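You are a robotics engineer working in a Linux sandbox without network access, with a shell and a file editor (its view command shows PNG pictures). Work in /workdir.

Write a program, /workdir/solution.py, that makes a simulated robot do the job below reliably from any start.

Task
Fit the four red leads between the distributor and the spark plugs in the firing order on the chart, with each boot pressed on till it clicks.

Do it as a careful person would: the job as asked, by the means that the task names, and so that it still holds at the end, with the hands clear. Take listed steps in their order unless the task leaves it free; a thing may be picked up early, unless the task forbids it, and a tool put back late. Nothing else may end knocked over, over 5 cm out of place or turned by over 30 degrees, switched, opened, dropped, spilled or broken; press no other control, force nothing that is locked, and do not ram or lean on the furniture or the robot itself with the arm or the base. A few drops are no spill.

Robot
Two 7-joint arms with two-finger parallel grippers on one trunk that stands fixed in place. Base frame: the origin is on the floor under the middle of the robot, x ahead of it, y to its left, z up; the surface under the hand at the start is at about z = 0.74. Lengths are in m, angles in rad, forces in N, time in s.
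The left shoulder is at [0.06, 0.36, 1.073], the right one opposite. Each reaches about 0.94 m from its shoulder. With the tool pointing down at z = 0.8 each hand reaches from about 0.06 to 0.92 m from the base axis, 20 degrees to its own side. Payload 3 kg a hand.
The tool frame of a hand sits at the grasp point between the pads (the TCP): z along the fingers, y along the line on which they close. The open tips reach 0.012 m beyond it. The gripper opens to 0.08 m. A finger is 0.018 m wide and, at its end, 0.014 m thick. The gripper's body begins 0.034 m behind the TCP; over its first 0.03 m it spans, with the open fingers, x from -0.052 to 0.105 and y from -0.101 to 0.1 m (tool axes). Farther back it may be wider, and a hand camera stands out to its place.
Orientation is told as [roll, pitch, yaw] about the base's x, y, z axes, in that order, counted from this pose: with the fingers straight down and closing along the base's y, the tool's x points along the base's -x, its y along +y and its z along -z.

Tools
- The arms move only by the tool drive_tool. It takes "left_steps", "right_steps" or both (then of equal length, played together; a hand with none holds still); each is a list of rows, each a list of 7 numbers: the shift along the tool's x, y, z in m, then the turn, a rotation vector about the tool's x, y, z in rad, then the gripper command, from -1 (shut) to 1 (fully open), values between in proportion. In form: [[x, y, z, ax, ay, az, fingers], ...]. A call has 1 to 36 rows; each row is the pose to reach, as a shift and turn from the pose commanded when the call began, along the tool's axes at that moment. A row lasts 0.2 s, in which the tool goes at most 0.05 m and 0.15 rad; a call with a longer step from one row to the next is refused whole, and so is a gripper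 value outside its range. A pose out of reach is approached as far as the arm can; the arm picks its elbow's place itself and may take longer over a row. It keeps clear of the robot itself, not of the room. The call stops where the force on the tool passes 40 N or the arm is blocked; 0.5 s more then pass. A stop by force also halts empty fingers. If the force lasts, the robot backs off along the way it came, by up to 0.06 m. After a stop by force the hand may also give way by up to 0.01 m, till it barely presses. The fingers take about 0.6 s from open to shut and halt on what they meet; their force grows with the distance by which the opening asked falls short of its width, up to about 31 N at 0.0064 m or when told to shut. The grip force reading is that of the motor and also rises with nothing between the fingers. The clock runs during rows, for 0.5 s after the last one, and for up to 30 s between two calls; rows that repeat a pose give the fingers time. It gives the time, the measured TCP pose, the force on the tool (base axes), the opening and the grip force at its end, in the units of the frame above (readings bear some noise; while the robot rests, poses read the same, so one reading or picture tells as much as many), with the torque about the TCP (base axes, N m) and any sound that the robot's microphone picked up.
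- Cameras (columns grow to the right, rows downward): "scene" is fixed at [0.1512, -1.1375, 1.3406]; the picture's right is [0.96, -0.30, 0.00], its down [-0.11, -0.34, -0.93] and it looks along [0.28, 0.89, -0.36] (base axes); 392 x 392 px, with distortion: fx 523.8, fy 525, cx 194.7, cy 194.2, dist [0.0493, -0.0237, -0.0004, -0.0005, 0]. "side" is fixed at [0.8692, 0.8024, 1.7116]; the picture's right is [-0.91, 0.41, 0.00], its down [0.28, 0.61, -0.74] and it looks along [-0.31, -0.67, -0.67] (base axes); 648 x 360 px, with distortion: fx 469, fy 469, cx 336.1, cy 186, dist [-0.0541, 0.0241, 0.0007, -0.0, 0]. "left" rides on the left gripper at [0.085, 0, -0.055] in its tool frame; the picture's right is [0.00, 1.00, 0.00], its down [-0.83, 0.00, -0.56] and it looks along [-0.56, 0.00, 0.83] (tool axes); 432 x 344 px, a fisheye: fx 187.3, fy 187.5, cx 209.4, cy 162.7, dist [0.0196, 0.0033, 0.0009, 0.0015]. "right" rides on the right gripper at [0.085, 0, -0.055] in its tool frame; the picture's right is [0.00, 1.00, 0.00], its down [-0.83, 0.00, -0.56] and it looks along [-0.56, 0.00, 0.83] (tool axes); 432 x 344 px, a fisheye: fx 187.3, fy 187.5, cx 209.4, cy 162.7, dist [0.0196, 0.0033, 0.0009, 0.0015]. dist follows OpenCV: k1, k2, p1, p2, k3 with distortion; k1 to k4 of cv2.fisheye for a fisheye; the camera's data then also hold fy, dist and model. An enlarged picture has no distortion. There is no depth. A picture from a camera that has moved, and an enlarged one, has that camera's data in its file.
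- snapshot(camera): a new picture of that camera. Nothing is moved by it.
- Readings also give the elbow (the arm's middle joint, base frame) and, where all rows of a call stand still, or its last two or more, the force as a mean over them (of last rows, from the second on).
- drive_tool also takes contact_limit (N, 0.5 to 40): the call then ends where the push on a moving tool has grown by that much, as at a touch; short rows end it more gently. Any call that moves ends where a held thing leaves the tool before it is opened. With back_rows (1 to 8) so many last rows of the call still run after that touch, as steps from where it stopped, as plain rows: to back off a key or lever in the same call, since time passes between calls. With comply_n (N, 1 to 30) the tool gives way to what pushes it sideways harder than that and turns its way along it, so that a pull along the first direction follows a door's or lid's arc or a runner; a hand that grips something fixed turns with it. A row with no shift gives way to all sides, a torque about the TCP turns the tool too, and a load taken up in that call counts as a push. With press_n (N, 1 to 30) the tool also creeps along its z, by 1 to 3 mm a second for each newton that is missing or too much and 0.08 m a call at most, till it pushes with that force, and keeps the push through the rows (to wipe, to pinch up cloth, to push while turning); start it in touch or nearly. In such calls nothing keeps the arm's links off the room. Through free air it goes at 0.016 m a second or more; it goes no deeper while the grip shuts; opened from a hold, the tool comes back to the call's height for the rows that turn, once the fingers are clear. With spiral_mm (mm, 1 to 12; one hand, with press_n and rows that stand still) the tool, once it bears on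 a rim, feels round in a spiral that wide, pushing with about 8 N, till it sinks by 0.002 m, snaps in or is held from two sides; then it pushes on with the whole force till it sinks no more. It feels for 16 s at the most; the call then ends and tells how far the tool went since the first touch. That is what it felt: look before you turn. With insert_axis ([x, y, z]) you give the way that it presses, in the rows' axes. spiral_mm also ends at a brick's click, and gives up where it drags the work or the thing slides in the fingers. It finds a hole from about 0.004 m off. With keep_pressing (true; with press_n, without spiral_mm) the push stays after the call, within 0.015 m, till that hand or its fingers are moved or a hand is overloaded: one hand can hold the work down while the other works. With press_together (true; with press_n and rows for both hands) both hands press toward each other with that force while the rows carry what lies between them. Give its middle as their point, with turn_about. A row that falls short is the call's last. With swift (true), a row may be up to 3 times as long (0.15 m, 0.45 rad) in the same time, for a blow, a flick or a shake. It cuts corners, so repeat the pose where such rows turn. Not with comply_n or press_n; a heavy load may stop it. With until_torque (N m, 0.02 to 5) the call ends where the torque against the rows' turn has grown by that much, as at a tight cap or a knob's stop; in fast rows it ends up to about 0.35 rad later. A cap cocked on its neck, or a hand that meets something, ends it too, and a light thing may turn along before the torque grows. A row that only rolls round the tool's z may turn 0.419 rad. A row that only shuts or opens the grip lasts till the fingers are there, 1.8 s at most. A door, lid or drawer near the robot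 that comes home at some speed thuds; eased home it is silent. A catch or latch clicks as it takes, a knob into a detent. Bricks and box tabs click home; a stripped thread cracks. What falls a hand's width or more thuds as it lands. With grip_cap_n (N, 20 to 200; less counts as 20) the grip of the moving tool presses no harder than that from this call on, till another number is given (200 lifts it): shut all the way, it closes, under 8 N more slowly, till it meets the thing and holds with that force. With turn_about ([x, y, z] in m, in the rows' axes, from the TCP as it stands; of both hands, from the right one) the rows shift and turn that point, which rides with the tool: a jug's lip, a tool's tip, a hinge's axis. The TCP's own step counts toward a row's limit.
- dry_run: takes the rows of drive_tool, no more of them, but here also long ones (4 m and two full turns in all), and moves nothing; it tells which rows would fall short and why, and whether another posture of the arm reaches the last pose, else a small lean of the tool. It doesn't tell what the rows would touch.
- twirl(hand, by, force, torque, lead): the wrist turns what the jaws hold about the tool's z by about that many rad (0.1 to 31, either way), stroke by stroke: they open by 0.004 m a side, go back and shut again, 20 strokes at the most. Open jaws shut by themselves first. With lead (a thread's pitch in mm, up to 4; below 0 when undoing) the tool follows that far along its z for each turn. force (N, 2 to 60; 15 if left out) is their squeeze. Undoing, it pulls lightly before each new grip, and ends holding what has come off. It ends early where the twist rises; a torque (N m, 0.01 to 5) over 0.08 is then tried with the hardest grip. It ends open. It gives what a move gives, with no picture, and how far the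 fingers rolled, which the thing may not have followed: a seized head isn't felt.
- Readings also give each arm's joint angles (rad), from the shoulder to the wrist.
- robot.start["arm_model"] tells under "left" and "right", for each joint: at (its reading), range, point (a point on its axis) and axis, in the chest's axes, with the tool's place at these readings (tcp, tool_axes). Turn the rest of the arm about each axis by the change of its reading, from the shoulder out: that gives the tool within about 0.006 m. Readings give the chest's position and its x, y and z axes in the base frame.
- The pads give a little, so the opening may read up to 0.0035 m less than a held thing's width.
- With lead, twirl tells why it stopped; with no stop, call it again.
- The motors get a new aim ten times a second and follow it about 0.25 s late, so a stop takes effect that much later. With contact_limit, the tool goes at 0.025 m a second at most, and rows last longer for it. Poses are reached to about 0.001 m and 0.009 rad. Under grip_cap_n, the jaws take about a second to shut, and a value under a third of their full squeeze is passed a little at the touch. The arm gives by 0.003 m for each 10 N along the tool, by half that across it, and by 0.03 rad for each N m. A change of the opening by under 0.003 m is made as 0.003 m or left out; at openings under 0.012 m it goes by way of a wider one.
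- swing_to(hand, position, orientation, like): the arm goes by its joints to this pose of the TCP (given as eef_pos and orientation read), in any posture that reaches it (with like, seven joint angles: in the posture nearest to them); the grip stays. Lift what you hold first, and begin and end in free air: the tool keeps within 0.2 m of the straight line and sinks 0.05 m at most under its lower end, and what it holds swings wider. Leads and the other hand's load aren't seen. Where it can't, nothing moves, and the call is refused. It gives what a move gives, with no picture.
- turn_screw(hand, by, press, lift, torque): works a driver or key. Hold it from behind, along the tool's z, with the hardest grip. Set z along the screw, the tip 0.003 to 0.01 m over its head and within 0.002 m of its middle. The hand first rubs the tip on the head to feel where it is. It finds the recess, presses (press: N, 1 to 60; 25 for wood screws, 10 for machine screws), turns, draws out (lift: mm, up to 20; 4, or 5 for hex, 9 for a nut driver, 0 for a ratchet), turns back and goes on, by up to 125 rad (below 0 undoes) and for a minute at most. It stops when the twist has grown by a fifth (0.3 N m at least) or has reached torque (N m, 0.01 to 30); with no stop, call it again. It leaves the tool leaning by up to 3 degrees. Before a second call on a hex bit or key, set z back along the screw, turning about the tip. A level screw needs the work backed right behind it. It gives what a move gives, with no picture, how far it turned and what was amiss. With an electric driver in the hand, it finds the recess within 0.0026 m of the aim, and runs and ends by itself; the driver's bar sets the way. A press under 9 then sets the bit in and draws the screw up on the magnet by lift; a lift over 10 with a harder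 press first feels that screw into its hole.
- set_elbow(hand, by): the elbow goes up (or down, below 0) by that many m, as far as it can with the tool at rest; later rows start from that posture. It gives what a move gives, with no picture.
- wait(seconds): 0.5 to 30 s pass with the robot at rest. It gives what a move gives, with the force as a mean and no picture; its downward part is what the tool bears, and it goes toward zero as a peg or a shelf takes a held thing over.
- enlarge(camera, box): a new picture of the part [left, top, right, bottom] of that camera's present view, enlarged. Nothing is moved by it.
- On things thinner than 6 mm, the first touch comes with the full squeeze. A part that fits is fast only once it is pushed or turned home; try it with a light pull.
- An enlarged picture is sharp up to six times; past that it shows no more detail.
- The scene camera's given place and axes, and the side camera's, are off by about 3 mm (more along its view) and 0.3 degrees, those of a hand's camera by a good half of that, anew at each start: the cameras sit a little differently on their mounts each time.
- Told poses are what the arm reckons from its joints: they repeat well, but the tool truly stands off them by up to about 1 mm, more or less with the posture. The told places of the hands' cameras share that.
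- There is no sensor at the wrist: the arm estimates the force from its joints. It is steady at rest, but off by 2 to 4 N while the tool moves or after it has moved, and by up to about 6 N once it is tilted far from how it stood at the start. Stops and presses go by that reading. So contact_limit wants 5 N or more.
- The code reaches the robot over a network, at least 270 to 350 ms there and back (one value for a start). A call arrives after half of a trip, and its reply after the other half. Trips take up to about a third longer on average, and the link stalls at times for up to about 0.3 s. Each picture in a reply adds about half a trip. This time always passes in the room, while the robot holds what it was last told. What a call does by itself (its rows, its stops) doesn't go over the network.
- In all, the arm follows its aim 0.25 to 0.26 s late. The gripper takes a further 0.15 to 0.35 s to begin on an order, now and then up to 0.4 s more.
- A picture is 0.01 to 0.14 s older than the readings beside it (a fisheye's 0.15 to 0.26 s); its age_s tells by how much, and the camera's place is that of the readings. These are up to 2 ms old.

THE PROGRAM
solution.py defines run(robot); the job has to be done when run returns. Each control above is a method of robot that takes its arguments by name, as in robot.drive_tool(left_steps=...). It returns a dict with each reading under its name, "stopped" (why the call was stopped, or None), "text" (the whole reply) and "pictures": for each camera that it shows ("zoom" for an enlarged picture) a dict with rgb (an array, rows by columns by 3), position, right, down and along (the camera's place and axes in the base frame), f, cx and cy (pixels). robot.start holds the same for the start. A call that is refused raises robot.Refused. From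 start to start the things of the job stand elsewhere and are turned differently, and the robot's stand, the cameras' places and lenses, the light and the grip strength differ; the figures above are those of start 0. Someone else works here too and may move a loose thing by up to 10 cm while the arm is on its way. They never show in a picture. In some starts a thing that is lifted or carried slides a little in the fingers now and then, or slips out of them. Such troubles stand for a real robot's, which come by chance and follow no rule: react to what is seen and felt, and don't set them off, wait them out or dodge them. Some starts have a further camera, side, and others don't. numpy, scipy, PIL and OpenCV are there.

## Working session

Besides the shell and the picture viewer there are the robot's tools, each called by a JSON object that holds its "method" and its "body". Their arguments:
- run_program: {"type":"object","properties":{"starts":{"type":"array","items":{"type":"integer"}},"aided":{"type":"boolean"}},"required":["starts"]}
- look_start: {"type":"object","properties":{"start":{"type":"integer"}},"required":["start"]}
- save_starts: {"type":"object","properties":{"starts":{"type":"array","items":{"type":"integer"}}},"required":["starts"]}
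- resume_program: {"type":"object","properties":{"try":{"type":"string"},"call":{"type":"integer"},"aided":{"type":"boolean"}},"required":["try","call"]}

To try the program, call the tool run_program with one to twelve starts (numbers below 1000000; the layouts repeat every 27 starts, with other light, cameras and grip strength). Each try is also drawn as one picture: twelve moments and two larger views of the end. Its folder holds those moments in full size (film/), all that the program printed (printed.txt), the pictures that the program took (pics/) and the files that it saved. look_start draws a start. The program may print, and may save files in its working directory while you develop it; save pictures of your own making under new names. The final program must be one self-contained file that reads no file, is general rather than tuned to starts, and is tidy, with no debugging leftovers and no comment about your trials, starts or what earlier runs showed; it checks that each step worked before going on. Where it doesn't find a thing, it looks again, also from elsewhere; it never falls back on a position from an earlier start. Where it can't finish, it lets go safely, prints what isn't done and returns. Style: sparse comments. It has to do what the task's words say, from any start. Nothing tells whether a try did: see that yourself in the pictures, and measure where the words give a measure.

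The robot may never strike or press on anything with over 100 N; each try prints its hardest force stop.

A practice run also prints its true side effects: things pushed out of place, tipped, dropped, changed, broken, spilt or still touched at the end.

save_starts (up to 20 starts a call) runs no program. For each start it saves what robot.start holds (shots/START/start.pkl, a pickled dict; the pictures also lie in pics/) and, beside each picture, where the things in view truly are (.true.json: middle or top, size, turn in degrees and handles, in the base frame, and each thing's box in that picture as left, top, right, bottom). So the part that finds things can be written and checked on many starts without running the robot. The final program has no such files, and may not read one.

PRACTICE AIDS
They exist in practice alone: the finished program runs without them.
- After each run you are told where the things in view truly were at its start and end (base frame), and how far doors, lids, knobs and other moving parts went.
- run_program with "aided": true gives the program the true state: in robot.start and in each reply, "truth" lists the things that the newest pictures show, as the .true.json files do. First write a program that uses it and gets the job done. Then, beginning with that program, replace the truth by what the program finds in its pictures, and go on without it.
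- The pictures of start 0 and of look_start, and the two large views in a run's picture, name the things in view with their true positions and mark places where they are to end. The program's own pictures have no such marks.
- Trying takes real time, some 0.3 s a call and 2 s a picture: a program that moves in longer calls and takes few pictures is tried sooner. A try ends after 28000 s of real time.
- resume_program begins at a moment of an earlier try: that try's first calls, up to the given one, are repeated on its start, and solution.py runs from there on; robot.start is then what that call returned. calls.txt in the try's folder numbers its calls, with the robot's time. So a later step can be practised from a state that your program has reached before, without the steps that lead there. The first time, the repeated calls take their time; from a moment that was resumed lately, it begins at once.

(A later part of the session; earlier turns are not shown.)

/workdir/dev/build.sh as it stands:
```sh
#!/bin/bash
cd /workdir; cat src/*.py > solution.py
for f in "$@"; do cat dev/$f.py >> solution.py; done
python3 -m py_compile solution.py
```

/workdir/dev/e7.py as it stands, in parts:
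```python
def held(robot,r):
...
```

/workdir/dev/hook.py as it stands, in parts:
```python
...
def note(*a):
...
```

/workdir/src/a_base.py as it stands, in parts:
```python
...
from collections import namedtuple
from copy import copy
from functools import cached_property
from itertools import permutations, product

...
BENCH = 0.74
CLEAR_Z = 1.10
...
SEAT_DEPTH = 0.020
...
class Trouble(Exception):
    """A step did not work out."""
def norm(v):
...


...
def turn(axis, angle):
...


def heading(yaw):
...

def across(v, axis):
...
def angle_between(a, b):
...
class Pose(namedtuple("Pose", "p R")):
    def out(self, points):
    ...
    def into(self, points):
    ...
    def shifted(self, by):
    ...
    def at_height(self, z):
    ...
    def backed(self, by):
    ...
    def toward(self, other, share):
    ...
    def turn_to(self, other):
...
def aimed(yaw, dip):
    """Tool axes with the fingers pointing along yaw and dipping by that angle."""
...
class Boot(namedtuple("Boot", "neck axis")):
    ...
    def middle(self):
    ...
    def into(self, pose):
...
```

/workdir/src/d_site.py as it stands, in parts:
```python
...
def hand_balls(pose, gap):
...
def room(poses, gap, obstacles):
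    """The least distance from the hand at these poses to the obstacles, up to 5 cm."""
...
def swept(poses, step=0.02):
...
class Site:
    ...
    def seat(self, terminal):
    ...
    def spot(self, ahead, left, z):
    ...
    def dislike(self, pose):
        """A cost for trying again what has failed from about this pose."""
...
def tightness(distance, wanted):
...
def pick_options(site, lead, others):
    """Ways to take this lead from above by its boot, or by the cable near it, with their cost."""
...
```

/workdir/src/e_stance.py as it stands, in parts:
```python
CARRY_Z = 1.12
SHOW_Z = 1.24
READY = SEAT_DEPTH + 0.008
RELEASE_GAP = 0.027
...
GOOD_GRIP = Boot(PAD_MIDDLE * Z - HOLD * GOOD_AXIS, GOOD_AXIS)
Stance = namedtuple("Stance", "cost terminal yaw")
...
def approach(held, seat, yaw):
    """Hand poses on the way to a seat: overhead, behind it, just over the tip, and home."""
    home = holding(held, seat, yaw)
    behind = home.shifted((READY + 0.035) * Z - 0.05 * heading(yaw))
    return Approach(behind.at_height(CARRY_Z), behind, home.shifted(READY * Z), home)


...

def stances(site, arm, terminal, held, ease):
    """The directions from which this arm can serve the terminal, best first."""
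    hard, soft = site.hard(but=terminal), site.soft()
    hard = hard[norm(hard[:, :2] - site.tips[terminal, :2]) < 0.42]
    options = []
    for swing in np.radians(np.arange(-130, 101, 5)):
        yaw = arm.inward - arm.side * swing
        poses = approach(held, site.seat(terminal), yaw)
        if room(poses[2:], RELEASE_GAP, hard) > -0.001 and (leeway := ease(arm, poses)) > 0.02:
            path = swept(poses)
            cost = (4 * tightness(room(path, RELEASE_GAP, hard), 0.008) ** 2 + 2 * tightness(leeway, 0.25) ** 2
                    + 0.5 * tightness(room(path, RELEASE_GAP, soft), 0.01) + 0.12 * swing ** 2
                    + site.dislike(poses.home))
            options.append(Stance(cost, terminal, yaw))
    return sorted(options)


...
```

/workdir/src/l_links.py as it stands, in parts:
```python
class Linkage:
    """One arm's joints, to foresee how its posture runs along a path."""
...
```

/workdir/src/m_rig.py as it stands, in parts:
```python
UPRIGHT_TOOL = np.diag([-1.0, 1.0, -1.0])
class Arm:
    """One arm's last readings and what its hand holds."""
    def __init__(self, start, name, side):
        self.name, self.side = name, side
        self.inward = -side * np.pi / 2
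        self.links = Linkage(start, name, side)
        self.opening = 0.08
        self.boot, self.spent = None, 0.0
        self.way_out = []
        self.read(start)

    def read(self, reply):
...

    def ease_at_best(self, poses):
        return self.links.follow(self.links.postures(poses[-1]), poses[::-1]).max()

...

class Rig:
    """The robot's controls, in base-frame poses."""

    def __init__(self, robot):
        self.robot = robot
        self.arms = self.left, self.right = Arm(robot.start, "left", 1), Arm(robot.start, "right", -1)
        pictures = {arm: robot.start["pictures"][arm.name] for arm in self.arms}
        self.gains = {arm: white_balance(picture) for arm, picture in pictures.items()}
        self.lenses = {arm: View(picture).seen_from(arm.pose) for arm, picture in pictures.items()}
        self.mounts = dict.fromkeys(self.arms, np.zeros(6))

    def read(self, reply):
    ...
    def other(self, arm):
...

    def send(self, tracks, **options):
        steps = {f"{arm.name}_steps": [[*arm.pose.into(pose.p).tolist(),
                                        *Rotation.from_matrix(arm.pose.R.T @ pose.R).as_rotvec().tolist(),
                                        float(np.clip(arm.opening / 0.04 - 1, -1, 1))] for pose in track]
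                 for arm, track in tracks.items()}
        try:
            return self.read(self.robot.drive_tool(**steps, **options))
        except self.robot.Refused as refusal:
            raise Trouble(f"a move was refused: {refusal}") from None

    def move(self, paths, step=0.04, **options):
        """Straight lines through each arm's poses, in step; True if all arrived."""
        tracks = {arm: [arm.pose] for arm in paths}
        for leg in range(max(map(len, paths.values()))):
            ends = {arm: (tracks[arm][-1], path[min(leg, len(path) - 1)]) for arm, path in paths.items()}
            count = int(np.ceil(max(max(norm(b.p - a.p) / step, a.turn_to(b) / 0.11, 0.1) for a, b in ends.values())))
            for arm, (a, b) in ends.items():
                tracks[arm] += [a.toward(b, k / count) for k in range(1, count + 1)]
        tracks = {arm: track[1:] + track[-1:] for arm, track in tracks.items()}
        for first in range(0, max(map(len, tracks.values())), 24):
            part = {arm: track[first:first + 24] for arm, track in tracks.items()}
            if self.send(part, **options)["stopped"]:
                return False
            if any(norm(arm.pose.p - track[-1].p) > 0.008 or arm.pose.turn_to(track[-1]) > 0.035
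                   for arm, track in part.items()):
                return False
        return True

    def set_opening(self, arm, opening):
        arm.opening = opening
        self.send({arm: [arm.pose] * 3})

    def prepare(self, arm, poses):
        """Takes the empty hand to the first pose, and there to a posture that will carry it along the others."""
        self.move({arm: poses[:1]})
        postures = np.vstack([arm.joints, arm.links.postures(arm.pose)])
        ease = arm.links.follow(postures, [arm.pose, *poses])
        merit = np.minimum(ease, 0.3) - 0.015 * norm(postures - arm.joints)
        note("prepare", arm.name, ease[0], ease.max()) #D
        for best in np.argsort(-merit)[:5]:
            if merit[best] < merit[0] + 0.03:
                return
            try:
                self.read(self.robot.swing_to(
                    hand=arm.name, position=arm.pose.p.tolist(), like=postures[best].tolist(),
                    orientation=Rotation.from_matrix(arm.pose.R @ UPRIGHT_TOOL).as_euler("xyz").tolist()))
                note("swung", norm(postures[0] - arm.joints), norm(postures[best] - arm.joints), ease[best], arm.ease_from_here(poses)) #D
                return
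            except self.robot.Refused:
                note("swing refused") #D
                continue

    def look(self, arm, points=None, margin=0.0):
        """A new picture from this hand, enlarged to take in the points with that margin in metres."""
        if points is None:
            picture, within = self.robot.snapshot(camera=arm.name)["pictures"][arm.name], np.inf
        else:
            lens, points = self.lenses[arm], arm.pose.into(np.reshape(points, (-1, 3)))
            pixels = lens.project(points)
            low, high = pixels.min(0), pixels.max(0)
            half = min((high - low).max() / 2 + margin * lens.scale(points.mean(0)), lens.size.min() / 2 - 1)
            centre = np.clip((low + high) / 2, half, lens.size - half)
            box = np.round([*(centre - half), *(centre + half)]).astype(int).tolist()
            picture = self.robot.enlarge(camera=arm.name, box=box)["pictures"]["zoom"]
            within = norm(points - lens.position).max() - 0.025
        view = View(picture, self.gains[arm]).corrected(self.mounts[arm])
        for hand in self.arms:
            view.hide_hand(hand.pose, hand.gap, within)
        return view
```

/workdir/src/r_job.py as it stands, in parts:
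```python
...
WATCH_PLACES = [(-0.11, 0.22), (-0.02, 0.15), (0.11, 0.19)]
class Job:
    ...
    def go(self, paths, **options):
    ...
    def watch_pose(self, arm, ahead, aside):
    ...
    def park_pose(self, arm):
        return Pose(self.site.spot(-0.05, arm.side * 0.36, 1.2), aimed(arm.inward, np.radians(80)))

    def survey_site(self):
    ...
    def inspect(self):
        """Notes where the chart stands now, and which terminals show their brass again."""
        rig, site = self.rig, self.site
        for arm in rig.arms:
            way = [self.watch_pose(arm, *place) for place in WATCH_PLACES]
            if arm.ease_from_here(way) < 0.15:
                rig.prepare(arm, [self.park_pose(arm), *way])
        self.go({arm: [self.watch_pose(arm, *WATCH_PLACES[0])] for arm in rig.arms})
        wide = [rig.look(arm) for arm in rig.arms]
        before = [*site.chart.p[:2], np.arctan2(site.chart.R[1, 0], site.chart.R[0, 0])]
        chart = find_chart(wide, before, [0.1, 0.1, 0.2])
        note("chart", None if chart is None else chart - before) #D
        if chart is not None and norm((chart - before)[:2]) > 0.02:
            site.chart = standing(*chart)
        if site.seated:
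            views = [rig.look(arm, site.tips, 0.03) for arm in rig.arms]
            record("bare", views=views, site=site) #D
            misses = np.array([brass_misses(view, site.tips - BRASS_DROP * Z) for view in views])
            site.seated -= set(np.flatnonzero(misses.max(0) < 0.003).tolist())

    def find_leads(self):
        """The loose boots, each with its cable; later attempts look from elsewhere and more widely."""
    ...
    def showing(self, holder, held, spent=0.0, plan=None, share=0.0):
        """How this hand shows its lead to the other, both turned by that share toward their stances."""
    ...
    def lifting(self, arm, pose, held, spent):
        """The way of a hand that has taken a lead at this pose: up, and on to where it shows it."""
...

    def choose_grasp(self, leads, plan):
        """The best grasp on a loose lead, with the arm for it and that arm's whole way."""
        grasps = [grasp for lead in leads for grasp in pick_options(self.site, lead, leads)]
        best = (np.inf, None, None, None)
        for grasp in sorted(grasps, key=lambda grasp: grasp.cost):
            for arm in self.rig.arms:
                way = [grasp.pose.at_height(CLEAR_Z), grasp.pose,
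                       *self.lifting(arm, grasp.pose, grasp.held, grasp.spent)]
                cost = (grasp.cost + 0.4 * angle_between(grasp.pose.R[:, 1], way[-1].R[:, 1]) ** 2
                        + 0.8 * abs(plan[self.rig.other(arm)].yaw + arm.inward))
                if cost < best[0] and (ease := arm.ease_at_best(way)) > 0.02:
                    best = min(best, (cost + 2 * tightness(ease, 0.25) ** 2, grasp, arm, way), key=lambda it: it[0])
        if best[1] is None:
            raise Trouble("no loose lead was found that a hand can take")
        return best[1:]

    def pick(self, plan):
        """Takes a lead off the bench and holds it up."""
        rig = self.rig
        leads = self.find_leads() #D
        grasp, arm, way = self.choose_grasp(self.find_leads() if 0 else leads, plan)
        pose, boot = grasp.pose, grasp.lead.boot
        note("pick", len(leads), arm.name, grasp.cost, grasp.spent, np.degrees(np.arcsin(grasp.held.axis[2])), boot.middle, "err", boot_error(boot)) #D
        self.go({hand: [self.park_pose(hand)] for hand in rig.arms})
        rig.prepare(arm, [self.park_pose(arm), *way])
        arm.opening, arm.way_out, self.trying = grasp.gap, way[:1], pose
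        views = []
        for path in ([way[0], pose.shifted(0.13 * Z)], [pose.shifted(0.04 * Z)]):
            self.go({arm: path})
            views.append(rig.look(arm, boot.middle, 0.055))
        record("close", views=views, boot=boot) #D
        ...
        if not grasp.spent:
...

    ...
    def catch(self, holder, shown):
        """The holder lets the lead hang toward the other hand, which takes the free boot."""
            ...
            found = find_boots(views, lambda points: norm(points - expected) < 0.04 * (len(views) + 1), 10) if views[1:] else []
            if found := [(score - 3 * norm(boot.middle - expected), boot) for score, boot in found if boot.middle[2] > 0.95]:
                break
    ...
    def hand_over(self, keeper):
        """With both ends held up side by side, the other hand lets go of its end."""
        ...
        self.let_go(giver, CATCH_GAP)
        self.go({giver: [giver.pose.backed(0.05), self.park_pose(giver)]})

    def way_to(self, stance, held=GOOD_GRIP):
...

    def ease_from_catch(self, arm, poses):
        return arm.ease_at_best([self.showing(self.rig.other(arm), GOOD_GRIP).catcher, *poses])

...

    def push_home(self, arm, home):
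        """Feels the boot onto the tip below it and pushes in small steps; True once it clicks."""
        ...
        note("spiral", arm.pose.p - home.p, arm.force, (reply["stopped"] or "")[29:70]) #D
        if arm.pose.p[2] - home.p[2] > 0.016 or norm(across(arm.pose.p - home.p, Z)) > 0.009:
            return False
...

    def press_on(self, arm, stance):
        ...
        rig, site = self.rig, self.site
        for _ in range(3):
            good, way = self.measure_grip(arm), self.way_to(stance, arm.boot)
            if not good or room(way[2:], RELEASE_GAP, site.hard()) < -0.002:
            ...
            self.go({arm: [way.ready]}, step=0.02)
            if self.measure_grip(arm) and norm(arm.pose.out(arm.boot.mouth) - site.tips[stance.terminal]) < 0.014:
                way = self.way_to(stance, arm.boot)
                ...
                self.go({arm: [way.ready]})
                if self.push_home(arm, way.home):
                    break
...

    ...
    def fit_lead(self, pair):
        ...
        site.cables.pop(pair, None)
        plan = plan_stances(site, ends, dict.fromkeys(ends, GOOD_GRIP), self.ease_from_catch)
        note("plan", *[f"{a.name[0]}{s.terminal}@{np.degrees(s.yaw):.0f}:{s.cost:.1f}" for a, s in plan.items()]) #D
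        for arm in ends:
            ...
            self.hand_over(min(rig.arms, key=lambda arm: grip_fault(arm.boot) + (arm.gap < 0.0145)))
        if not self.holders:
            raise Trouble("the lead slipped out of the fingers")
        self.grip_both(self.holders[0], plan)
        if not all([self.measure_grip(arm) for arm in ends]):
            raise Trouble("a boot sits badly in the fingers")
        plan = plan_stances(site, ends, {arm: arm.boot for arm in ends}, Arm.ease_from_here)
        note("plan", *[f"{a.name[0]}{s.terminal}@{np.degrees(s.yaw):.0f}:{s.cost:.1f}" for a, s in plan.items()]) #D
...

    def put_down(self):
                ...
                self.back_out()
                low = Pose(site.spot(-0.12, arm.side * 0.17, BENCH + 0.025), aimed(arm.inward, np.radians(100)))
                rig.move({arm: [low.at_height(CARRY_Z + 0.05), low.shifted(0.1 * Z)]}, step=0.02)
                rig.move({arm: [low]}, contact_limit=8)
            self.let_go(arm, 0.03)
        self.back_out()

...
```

```bash
cd /workdir; mkdir -p dev/old; mv src/l_links.py dev/old/; cp src/r_job.py src/m_rig.py src/e_stance.py dev/old/
python3 - <<'E'
import re
def sub(f,a,b,n=1):
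    s=open(f).read(); assert s.count(a)>=1,(f,a); open(f,'w').write(s.replace(a,b) if n==0 else s.replace(a,b,n))
def between(f,a,b,new):
    s=open(f).read(); i=s.index(a); j=s.index(b,i) if b else len(s); open(f,'w').write(s[:i]+new+s[j:])
f='src/m_rig.py'
sub(f,"        self.links = Linkage(start, name, side)\n","        self.rest_posture = None\n")
between(f,"\n    def ease_at_best","\n\nclass Rig:",'''
    def rows(self, track):
        fingers = float(np.clip(self.opening / 0.04 - 1, -1, 1))
        return [[*self.pose.into(pose.p).tolist(),
                 *Rotation.from_matrix(self.pose.R.T @ pose.R).as_rotvec().tolist(), fingers] for pose in track]


def in_step(paths, step, spin):
    """The arms' paths cut into equally many short steps."""
    tracks = {arm: [arm.pose] for arm in paths}
    for leg in range(max(map(len, paths.values()))):
        ends = {arm: (tracks[arm][-1], path[min(leg, len(path) - 1)]) for arm, path in paths.items()}
        count = int(np.ceil(max(max(norm(b.p - a.p) / step, a.turn_to(b) / spin, 0.1) for a, b in ends.values())))
        for arm, (a, b) in ends.items():
            tracks[arm] += [a.toward(b, k / count) for k in range(1, count + 1)]
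    return {arm: track[1:] for arm, track in tracks.items()}
''')
between(f,"    def send(","    def set_opening",'''    def send(self, tracks, **options):
        steps = {f"{arm.name}_steps": arm.rows(track) for arm, track in tracks.items()}
        try:
            return self.read(self.robot.drive_tool(**steps, **options))
        except self.robot.Refused as refusal:
            raise Trouble(f"a move was refused: {refusal}") from None

    def move(self, paths, step=0.04, **options):
        """Straight lines through each arm's poses; True if all arrived."""
        tracks = {arm: track + track[-1:] for arm, track in in_step(paths, step, 0.11).items()}
        for first in range(0, max(map(len, tracks.values())), 24):
            part = {arm: track[first:first + 24] for arm, track in tracks.items()}
            if self.send(part, **options)["stopped"]:
                return False
            if any(norm(arm.pose.p - track[-1].p) > 0.008 or arm.pose.turn_to(track[-1]) > 0.035
                   for arm, track in part.items()):
                return False
        return True

    def shortfall(self, paths):
        """The arms that could not follow these paths from their present posture."""
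        for step in (0.03, 0.06, 0.12, 0.25, 1):
            tracks = in_step(paths, step, 3 * step)
            if max(map(len, tracks.values())) <= 36:
                break
        try:
            text = self.robot.dry_run(**{f"{arm.name}_steps": arm.rows(track) for arm, track in tracks.items()})["text"]
        except self.robot.Refused:
            note("dry refused") #D
            return set(paths)
        if "short" in text: note("dry", text[:230].replace("\\n", " | ")) #D
        return {arm for arm in paths if f"{arm.name} hand would fall short" in text}

''')
between(f,"    def prepare(","    def look(",'''    def set_elbow(self, arm, by):
        with suppress(self.robot.Refused):
            self.read(self.robot.set_elbow(hand=arm.name, by=by))

    def relax(self, arm):
        """Gives a parked arm the posture that it had when it first parked."""
        if arm.rest_posture is None:
            arm.rest_posture = arm.joints
        if norm(arm.joints - arm.rest_posture) > 0.4:
            with suppress(self.robot.Refused):
                self.read(self.robot.swing_to(
                    hand=arm.name, position=arm.pose.p.tolist(), like=arm.rest_posture.tolist(),
                    orientation=Rotation.from_matrix(arm.pose.R @ UPRIGHT_TOOL).as_euler("xyz").tolist()))
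            note("relaxed", arm.name, norm(arm.joints - arm.rest_posture)) #D

''')
sub('src/a_base.py',"from copy import copy\n","from contextlib import suppress\nfrom copy import copy\n")
sub('src/a_base.py',"permutations, product","product")

f='src/e_stance.py'
sub(f,"SHOW_Z = 1.24","SHOW_Z = 1.31")
sub(f,"READY = SEAT_DEPTH + 0.008","READY = SEAT_DEPTH + 0.016")
sub(f,"(READY + 0.035) * Z","(READY + 0.027) * Z")
between(f,"def stances(",None,'''def stances(site, arm, terminal, held):
    """The directions from which this hand has room to serve the terminal."""
    hard, soft = site.hard(but=terminal), site.soft()
    hard = hard[norm(hard[:, :2] - site.tips[terminal, :2]) < 0.42]
    options = []
    for swing in np.radians(np.arange(-130, 101, 5)):
        yaw = arm.inward - arm.side * swing
        poses = approach(held, site.seat(terminal), yaw)
        if room(poses[2:], RELEASE_GAP, hard) > -0.001:
            path = swept(poses)
            cost = (4 * tightness(room(path, RELEASE_GAP, hard), 0.008) ** 2 + 0.12 * swing ** 2
                    + 0.5 * tightness(room(path, RELEASE_GAP, soft), 0.01) + site.dislike(poses.home))
            options.append(Stance(cost, terminal, yaw))
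    return options


def plan_stances(site, held, ends, shortfall):
    """A stance for each arm that it can reach and that leaves the hands room beside each other."""
    first, second = ends
    pairs = product(*(stances(site, arm, ends[arm], held[arm]) for arm in ends))
    best, unreachable = (np.inf, None), set()
    for one, two in sorted(pairs, key=lambda pair: pair[0].cost + pair[1].cost):
        cost = one.cost + two.cost
        if cost < best[0] and not unreachable & {one, two}:
            moving = approach(held[first], site.seat(one.terminal), one.yaw)
            waiting = approach(held[second], site.seat(two.terminal), two.yaw)
            apart = min(room(moving, RELEASE_GAP, hand_balls(waiting.behind, 0.018)),
                        room(moving[:1], RELEASE_GAP, hand_balls(waiting.top, 0.018)))
            cost += 3 * tightness(apart, 0.05)
            if cost < best[0]:
                plan = {first: one, second: two}
                short = shortfall(plan)
                unreachable |= {plan[arm] for arm in short}
                best = min(best, (cost + 5 * len(short), plan), key=lambda option: option[0])
    if best[1] is None:
        raise Trouble("the hands have no way to these terminals")
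    return best[1]
''')

f='src/r_job.py'
sub(f,"arm.side * 0.36, 1.2), aimed(arm.inward, np.radians(80)))\n",'''arm.side * 0.36, 1.22), aimed(arm.inward, np.radians(80)))

    def park(self, *arms):
        self.go({arm: [self.park_pose(arm)] for arm in arms})
        for arm in arms:
            self.rig.relax(arm)
''')
between(f,"        for arm in rig.arms:\n            way = [self.watch_pose","        self.go({arm: [self.watch_pose(arm, *WATCH_PLACES[0])]","        self.park(*rig.arms)\n")
between(f,"    def choose_grasp(","        pose, boot = grasp.pose",'''    def choose_grasp(self, leads, plan):
        """The best grasp on a loose lead, with the arm for it and that arm's whole way."""
        grasps = [grasp for lead in leads for grasp in pick_options(self.site, lead, leads)]
        options = []
        for grasp, arm in product(grasps, self.rig.arms):
            way = [grasp.pose.at_height(CLEAR_Z), grasp.pose, *self.lifting(arm, grasp.pose, grasp.held, grasp.spent)]
            cost = (grasp.cost + 0.4 * angle_between(grasp.pose.R[:, 1], way[-1].R[:, 1]) ** 2
                    + 0.8 * abs(plan[self.rig.other(arm)].yaw + arm.inward)
                    + 4 * max(0, -arm.side * grasp.pose.p[1] - 0.1))
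            options.append((cost, grasp, arm, way))
        for _, grasp, arm, way in sorted(options, key=lambda option: option[0])[:60]:
            if not self.rig.shortfall({arm: [way[0], grasp.pose.shifted(-0.01 * Z), *way[2:]]}):
                return grasp, arm, way
        raise Trouble("no loose lead was found that a hand can take")

    def pick(self, plan):
        """Takes a lead off the bench and holds it up."""
        rig = self.rig
        leads = self.find_leads()
        self.park(*rig.arms)
        grasp, arm, way = self.choose_grasp(leads, plan)
''')
sub(f,"        self.go({hand: [self.park_pose(hand)] for hand in rig.arms})\n        rig.prepare(arm, [self.park_pose(arm), *way])\n","")
sub(f,"boot.middle[2] > 0.95","boot.middle[2] > 1.02")
sub(f,"        self.go({giver: [giver.pose.backed(0.05), self.park_pose(giver)]})\n","        self.go({giver: [giver.pose.backed(0.05)]})\n        self.park(giver)\n")
between(f,"    def ease_from_catch","    def push_home",'''    def way_in(self, stance, held=GOOD_GRIP):
        """The way to a seat, with some margin at its end, for trying out."""
        way = self.way_to(stance, held)
        return [*way, Pose(way.home.p - 0.008 * Z, way.home.R @ turn(Y, 0.05))]

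    def plan_shortfall(self, plan):
        """The arms that could not serve their terminals in turn."""
        first, second = plan
        one, two = (self.way_in(plan[arm], arm.boot or GOOD_GRIP) for arm in plan)
        one += [one[1], one[0], self.park_pose(first)]
        return self.rig.shortfall({first: one, second: two[:1] + two[1:2] * (len(one) - 2) + two[1:]})

    def grip_both(self, giver, plan):
        """Leaves a boot well held in each hand, with the cable untwisted for the planned stances."""
        rig, keeper = self.rig, self.rig.other(giver)
        self.park(keeper)
        self.catch(giver, self.showing(giver, giver.boot, giver.spent))
        self.hand_over(keeper)
        for share in (1, 0.7, 0.4, 0):
            shown = self.showing(keeper, keeper.boot, 0, plan, share)
            ways = {keeper: [shown.holder], giver: [Pose(giver.pose.p, shown.eyes[0].R), *shown.eyes, shown.catcher]}
            if not rig.shortfall(ways):
                break
        note("share", share) #D
        self.go({arm: way[:1] for arm, way in ways.items()}, step=0.025)
        # With its elbow on top, an arm that points ahead would run out of wrist travel.
        for arm in rig.arms:
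            if np.cos(plan[arm].yaw) > 0.5:
                rig.set_elbow(arm, [-0.12, -0.25, -0.05][self.attempt % 3])
        self.catch(keeper, shown)

''')
sub(f,"        rig.prepare(arm, [self.park_pose(arm), *way])\n        arm.opening, arm.way_out, self.trying = RELEASE_GAP","        self.park(arm)\n        arm.opening, arm.way_out, self.trying = RELEASE_GAP")
sub(f,"        plan = plan_stances(site, ends, dict.fromkeys(ends, GOOD_GRIP), self.ease_from_catch)\n",
 "        if not self.holders:\n            self.park(*rig.arms)\n        plan = plan_stances(site, dict.fromkeys(ends, GOOD_GRIP), ends, self.plan_shortfall)\n")
sub(f,"plan_stances(site, ends, {arm: arm.boot for arm in ends}, Arm.ease_from_here)","plan_stances(site, {arm: arm.boot for arm in ends}, ends, self.plan_shortfall)")
sub(f,"> 0.016 or norm(across(arm.pose.p - home.p, Z)) > 0.009","> 0.016 or norm(across(arm.pose.p - home.p, Z)) > 0.007")
sub(f,"        for _ in range(3):\n            good, way","        for offset in (0, 0.002, -0.002):\n            good, way")
sub(f,"site.tips[stance.terminal]) < 0.014","site.tips[stance.terminal]) < 0.022")
sub(f,"self.push_home(arm, way.home)","self.push_home(arm, way.home.shifted(offset * heading(stance.yaw)))")
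sub(f,'''                low = Pose(site.spot(-0.12, arm.side * 0.17, BENCH + 0.025), aimed(arm.inward, np.radians(100)))
                rig.move({arm: [low.at_height(CARRY_Z + 0.05), low.shifted(0.1 * Z)]}, step=0.02)
                rig.move({arm: [low]}, contact_limit=8)
''','''                low = Pose(site.spot(-0.11, arm.side * 0.17, BENCH + 0.025), aimed(arm.inward, np.radians(90)))
                high = low.shifted(0.24 * Z + 0.13 * heading(arm.inward))
                rig.move({arm: [high.at_height(SHOW_Z), high, low.shifted(0.08 * Z)]}, step=0.02)
                rig.move({arm: [low]}, contact_limit=8)
''')
E
dev/build.sh hook; python3 -c "
import sys; sys.path.insert(0,'dev')
from L import *
print(turn(Y,0.05)@Z)"
```

```text
[0.05   0.     0.9988]
```

```bash
cd /workdir; cat > dev/ed.py <<'E'
import os
os.chdir('/workdir')
def sub(f,a,b,n=1):
    s=open(f).read(); assert s.count(a)>=1,(f,a); open(f,'w').write(s.replace(a,b) if n==0 else s.replace(a,b,n))
def between(f,a,b,new):
    s=open(f).read(); i=s.index(a); j=s.index(b,i) if b else len(s); open(f,'w').write(s[:i]+new+s[j:])
A,B,C,D,E,M,R=['src/'+n+'.py' for n in 'a_base b_head c_leads d_site e_stance m_rig r_job'.split()]
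E
python3 - <<'E'
exec(open('/workdir/dev/ed.py').read())
sub(E,"short = shortfall(plan)","short = shortfall({first: moving, second: waiting})")
between(R,"    def way_in(","    def grip_both",'''    def shortfall(self, ways):
        """The arms that could not take these ways to their seats in turn, with some margin at the end."""
        first, second = ways
        one, two = ([*way, Pose(way.home.p - 0.008 * Z, way.home.R @ turn(Y, -0.05))] for way in ways.values())
        one += [one[1], one[0], self.park_pose(first)]
        return self.rig.shortfall({first: one, second: two[:1] + two[1:2] * (len(one) - 2) + two[1:]})

''')
sub(R,"self.plan_shortfall","self.shortfall",0)
E
dev/build.sh hook
```

```text
(no output)
```

{"method": "run_program", "body": {"starts": [0,13,19,2,7,1], "aided": true}}

```text
start 0: the program ran to its end; ended at 729 s after 426 calls; force stops 0; side effects: none; picture: runs/022_start0/film.png
truly, at the start (base frame, m): red plug lead middle [0.435, 0.021, 0.744]; lead boot middle [0.454, 0.192, 0.749], turned -8.0 degrees; lead boot middle [0.421, -0.15, 0.749], turned -105.0 degrees; red plug lead middle [0.454, -0.1, 0.744]; lead boot middle [0.473, 0.071, 0.749], turned 24.0 degrees; lead boot middle [0.432, -0.271, 0.749], turned 149.0 degrees; red plug lead middle [0.641, -0.094, 0.744]; lead boot middle [0.641, 0.078, 0.749], turned -5.0 degrees; lead boot middle [0.641, -0.266, 0.749], turned -8.0 degrees; red plug lead middle [0.683, -0.099, 0.744]; lead boot middle [0.685, 0.073, 0.749], turned -6.0 degrees; lead boot middle [0.68, -0.271, 0.749], turned -176.0 degrees; firing order chart middle [0.846, -0.145, 0.873], turned -95.0 degrees
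truly, at the end (base frame, m): red plug lead middle [0.558, -0.095, 0.953]; lead boot middle [0.572, -0.028, 0.896], turned -105.0 degrees; lead boot middle [0.55, -0.135, 0.834], turned -90.0 degrees; red plug lead middle [0.543, -0.159, 0.923]; lead boot middle [0.571, -0.072, 0.896], turned 5.0 degrees; lead boot middle [0.55, -0.201, 0.835], turned 174.0 degrees; red plug lead middle [0.542, 0.047, 0.952]; lead boot middle [0.55, 0.1, 0.835], turned -141.0 degrees; lead boot middle [0.528, -0.028, 0.895], turned -117.0 degrees; red plug lead middle [0.541, -0.007, 0.954]; lead boot middle [0.55, 0.035, 0.835], turned -87.0 degrees; lead boot middle [0.528, -0.072, 0.896], turned -113.0 degrees
truly, parts that move: brown mailer right lid wing turns from 90 (shut) to 0 (open) degrees: 0 at the start, 0 to 0 on the way, 0 at the end; brown mailer tuck flap turns from 90 (shut) to 0 (open) degrees: -0 at the start, -0 to -0 on the way, -0 at the end; brown mailer right back ear turns from 90 (shut) to 0 (open) degrees: 0 at the start, 0 to 0 on the way, 0 at the end

start 13: the program ran to its end; ended at 691 s after 410 calls; force stops 0; side effects: none; picture: runs/022_start13/film.png
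truly, at the start (base frame, m): red plug lead middle [0.419, 0.036, 0.744]; lead boot middle [0.43, 0.208, 0.749], turned 2.0 degrees; lead boot middle [0.408, -0.136, 0.749], turned 12.0 degrees; red plug lead middle [0.427, -0.084, 0.744]; lead boot middle [0.446, 0.087, 0.749], turned -4.0 degrees; lead boot middle [0.414, -0.256, 0.749], turned 162.0 degrees; red plug lead middle [0.664, -0.034, 0.744]; lead boot middle [0.663, 0.138, 0.749], turned -4.0 degrees; lead boot middle [0.665, -0.207, 0.749], turned -7.0 degrees; red plug lead middle [0.705, -0.18, 0.744]; lead boot middle [0.688, -0.009, 0.749], turned 0.0 degrees; lead boot middle [0.723, -0.352, 0.749], turned -170.0 degrees; firing order chart middle [0.866, 0.042, 0.873], turned -91.0 degrees
truly, at the end (base frame, m): red plug lead middle [0.553, -0.15, 0.951]; lead boot middle [0.572, -0.072, 0.896], turned -147.0 degrees; lead boot middle [0.551, -0.2, 0.835], turned -36.0 degrees; red plug lead middle [0.547, -0.005, 0.953]; lead boot middle [0.55, 0.035, 0.835], turned -134.0 degrees; lead boot middle [0.529, -0.072, 0.896], turned -112.0 degrees; red plug lead middle [0.551, 0.049, 0.951]; lead boot middle [0.55, 0.1, 0.835], turned -22.0 degrees; lead boot middle [0.529, -0.028, 0.896], turned 172.0 degrees; red plug lead middle [0.562, -0.096, 0.953]; lead boot middle [0.572, -0.028, 0.896], turned -87.0 degrees; lead boot middle [0.55, -0.135, 0.835], turned -116.0 degrees
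truly, parts that move: brown mailer right lid wing turns from 90 (shut) to 0 (open) degrees: 0 at the start, 0 to 0 on the way, 0 at the end; brown mailer tuck flap turns from 90 (shut) to 0 (open) degrees: -0 at the start, -0 to -0 on the way, -0 at the end; brown mailer right back ear turns from 90 (shut) to 0 (open) degrees: 0 at the start, 0 to 0 on the way, 0 at the end; brown mailer lid turns from 90 (shut) to 0 (open) degrees: -0 at the start, -0 to -0 on the way, -0 at the end

start 19: the program ran to its end; ended at 880 s after 493 calls; force stops 2, the hardest at 53 N; side effects: none; picture: runs/022_start19/film.png
truly, at the start (base frame, m): red plug lead middle [0.405, -0.088, 0.744]; lead boot middle [0.415, 0.084, 0.749], turned -8.0 degrees; lead boot middle [0.395, -0.259, 0.749], turned -11.0 degrees; red plug lead middle [0.454, -0.081, 0.744]; lead boot middle [0.454, 0.091, 0.749], turned -6.0 degrees; lead boot middle [0.454, -0.253, 0.749], turned -176.0 degrees; red plug lead middle [0.596, -0.093, 0.791]; lead boot middle [0.687, 0.046, 0.754], turned -22.0 degrees; lead boot middle [0.478, -0.214, 0.79], turned 127.0 degrees; red plug lead middle [0.69, -0.173, 0.744]; lead boot middle [0.728, -0.005, 0.749], turned 29.0 degrees; lead boot middle [0.646, -0.339, 0.749], turned 143.0 degrees; firing order chart middle [0.867, -0.09, 0.873], turned -94.0 degrees
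truly, at the end (base frame, m): red plug lead middle [0.563, -0.144, 0.951]; lead boot middle [0.572, -0.072, 0.895], turned 8.0 degrees; lead boot middle [0.55, -0.2, 0.834], turned 174.0 degrees; red plug lead middle [0.542, 0.047, 0.952]; lead boot middle [0.55, 0.1, 0.835], turned -137.0 degrees; lead boot middle [0.528, -0.028, 0.895], turned -116.0 degrees; red plug lead middle [0.545, -0.006, 0.952]; lead boot middle [0.55, 0.035, 0.835], turned -4.0 degrees; lead boot middle [0.528, -0.072, 0.895], turned 106.0 degrees; red plug lead middle [0.567, -0.101, 0.952]; lead boot middle [0.573, -0.029, 0.895], turned -87.0 degrees; lead boot middle [0.55, -0.135, 0.835], turned -114.0 degrees
truly, parts that move: brown mailer right lid wing turns from 90 (shut) to 0 (open) degrees: 0 at the start, 0 to 0 on the way, 0 at the end; brown mailer tuck flap turns from 90 (shut) to 0 (open) degrees: -0 at the start, -0 to -0 on the way, -0 at the end; brown mailer lid turns from 90 (shut) to 0 (open) degrees: -0 at the start, -0 to -0 on the way, -0 at the end
Trying again: the lead slipped out of the fingers
Trying again: the lead slipped out of the fingers

start 2: the program ran to its end; ended at 839 s after 504 calls; force stops 3, the hardest at 53 N; side effects: none; picture: runs/022_start2/film.png
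truly, at the start (base frame, m): red plug lead middle [0.26, 0.132, 0.744]; lead boot middle [0.253, 0.304, 0.749], turned -2.0 degrees; lead boot middle [0.268, -0.04, 0.749], turned -5.0 degrees; red plug lead middle [0.295, 0.064, 0.744]; lead boot middle [0.284, 0.236, 0.749], turned -2.0 degrees; lead boot middle [0.306, -0.107, 0.749], turned -172.0 degrees; red plug lead middle [0.547, 0.039, 0.751]; lead boot middle [0.485, 0.199, 0.749], turned 23.0 degrees; lead boot middle [0.576, -0.129, 0.75], turned -175.0 degrees; red plug lead middle [0.519, -0.12, 0.744]; lead boot middle [0.589, 0.037, 0.749], turned 23.0 degrees; lead boot middle [0.463, -0.282, 0.749], turned 163.0 degrees; firing order chart middle [0.703, -0.014, 0.873], turned -96.0 degrees; brown mailer right lid wing middle [0.722, -0.442, 0.741], turned to 0.0 degrees (shut 90.0, open 0.0)
truly, at the end (base frame, m): red plug lead middle [0.393, -0.04, 0.933]; lead boot middle [0.422, 0.023, 0.895], turned -104.0 degrees; lead boot middle [0.399, -0.085, 0.834], turned -91.0 degrees; red plug lead middle [0.391, 0.045, 0.953]; lead boot middle [0.4, 0.086, 0.835], turned -93.0 degrees; lead boot middle [0.377, -0.022, 0.895], turned -164.0 degrees; red plug lead middle [0.508, -0.013, 0.747]; lead boot middle [0.477, 0.156, 0.75], turned -167.0 degrees; lead boot middle [0.552, -0.179, 0.751], turned 10.0 degrees; red plug lead middle [0.385, -0.094, 0.944]; lead boot middle [0.421, -0.021, 0.895], turned -178.0 degrees; lead boot middle [0.4, -0.15, 0.835], turned -89.0 degrees
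truly, parts that move: brown mailer right lid wing turns from 90 (shut) to 0 (open) degrees: 0 at the start, 0 to 0 on the way, 0 at the end; brown mailer tuck flap turns from 90 (shut) to 0 (open) degrees: -0 at the start, -0 to -0 on the way, -0 at the end; brown mailer right back ear turns from 90 (shut) to 0 (open) degrees: 0 at the start, 0 to 0 on the way, 0 at the end
Trying again: an arm did not get where it was sent
Trying again: the fingers met something on the way down
Trying again: the lead is no longer where it was seen
Trying again: the fingers met something on the way down
Trying again: the fingers met something on the way down
Trying again: the lead is no longer where it was seen
Trying again: the fingers met something on the way down
Not done: the lead for plug 1 is not fitted.

start 7: the program ran to its end; ended at 894 s after 524 calls; force stops 0; side effects: none; picture: runs/022_start7/film.png
truly, at the start (base frame, m): red plug lead middle [0.44, 0.256, 0.742]; lead boot middle [0.53, 0.395, 0.708], turned -21.0 degrees; lead boot middle [0.339, 0.118, 0.74], turned 143.0 degrees; red plug lead middle [0.43, 0.054, 0.745]; lead boot middle [0.397, 0.223, 0.752], turned -18.0 degrees; lead boot middle [0.465, -0.115, 0.749], turned -168.0 degrees; red plug lead middle [0.676, 0.037, 0.744]; lead boot middle [0.679, 0.209, 0.749], turned -5.0 degrees; lead boot middle [0.674, -0.135, 0.749], turned -8.0 degrees; red plug lead middle [0.697, -0.034, 0.744]; lead boot middle [0.708, 0.138, 0.749], turned -9.0 degrees; lead boot middle [0.687, -0.206, 0.749], turned -179.0 degrees; firing order chart middle [0.851, -0.019, 0.873], turned -94.0 degrees
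truly, at the end (base frame, m): red plug lead middle [0.435, 0.266, 0.743]; lead boot middle [0.535, 0.39, 0.695], turned -10.0 degrees; lead boot middle [0.324, 0.14, 0.727], turned 122.0 degrees; red plug lead middle [0.552, -0.142, 0.952]; lead boot middle [0.572, -0.072, 0.896], turned 173.0 degrees; lead boot middle [0.55, -0.2, 0.835], turned -4.0 degrees; red plug lead middle [0.561, -0.093, 0.953]; lead boot middle [0.572, -0.028, 0.895], turned -108.0 degrees; lead boot middle [0.55, -0.135, 0.835], turned -135.0 degrees; red plug lead middle [0.545, -0.007, 0.953]; lead boot middle [0.55, 0.035, 0.835], turned -87.0 degrees; lead boot middle [0.529, -0.072, 0.895], turned -113.0 degrees
truly, parts that move: brown mailer right lid wing turns from 90 (shut) to 0 (open) degrees: 0 at the start, 0 to 0 on the way, 0 at the end; brown mailer right back ear turns from 90 (shut) to 0 (open) degrees: 0 at the start, 0 to 0 on the way, 0 at the end
Trying again: the lead is no longer where it was seen
Trying again: no loose lead was found that a hand can take
Trying again: the lead is no longer where it was seen
Trying again: the lead is no longer where it was seen
Trying again: the lead is no longer where it was seen
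Trying again: the lead is no longer where it was seen
Trying again: the lead is no longer where it was seen
Not done: the lead for plug 1 is not fitted.

start 1: the program ran to its end; ended at 695 s after 413 calls; force stops 0; side effects: none; picture: runs/022_start1/film.png
truly, at the start (base frame, m): red plug lead middle [0.418, 0.011, 0.744]; lead boot middle [0.426, 0.183, 0.749], turned -7.0 degrees; lead boot middle [0.41, -0.161, 0.749], turned -10.0 degrees; red plug lead middle [0.446, -0.112, 0.744]; lead boot middle [0.452, 0.06, 0.749], turned -8.0 degrees; lead boot middle [0.44, -0.284, 0.749], turned -178.0 degrees; red plug lead middle [0.717, 0.003, 0.755]; lead boot middle [0.688, 0.169, 0.751], turned 15.0 degrees; lead boot middle [0.701, -0.166, 0.749], turned 169.0 degrees; red plug lead middle [0.676, -0.155, 0.748]; lead boot middle [0.714, 0.012, 0.749], turned -10.0 degrees; lead boot middle [0.62, -0.318, 0.75], turned 169.0 degrees; firing order chart middle [0.845, -0.083, 0.873], turned -91.0 degrees
truly, at the end (base frame, m): red plug lead middle [0.552, -0.147, 0.952]; lead boot middle [0.572, -0.072, 0.896], turned -144.0 degrees; lead boot middle [0.55, -0.2, 0.835], turned -36.0 degrees; red plug lead middle [0.561, -0.099, 0.952]; lead boot middle [0.572, -0.028, 0.896], turned -88.0 degrees; lead boot middle [0.55, -0.135, 0.834], turned -159.0 degrees; red plug lead middle [0.546, 0.048, 0.95]; lead boot middle [0.55, 0.1, 0.834], turned -22.0 degrees; lead boot middle [0.527, -0.028, 0.895], turned 173.0 degrees; red plug lead middle [0.543, -0.009, 0.952]; lead boot middle [0.55, 0.035, 0.834], turned 60.0 degrees; lead boot middle [0.528, -0.072, 0.896], turned 100.0 degrees
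truly, parts that move: brown mailer right lid wing turns from 90 (shut) to 0 (open) degrees: 0 at the start, 0 to 0 on the way, 0 at the end; brown mailer tuck flap turns from 90 (shut) to 0 (open) degrees: -0 at the start, -0 to -0 on the way, -0 at the end
```

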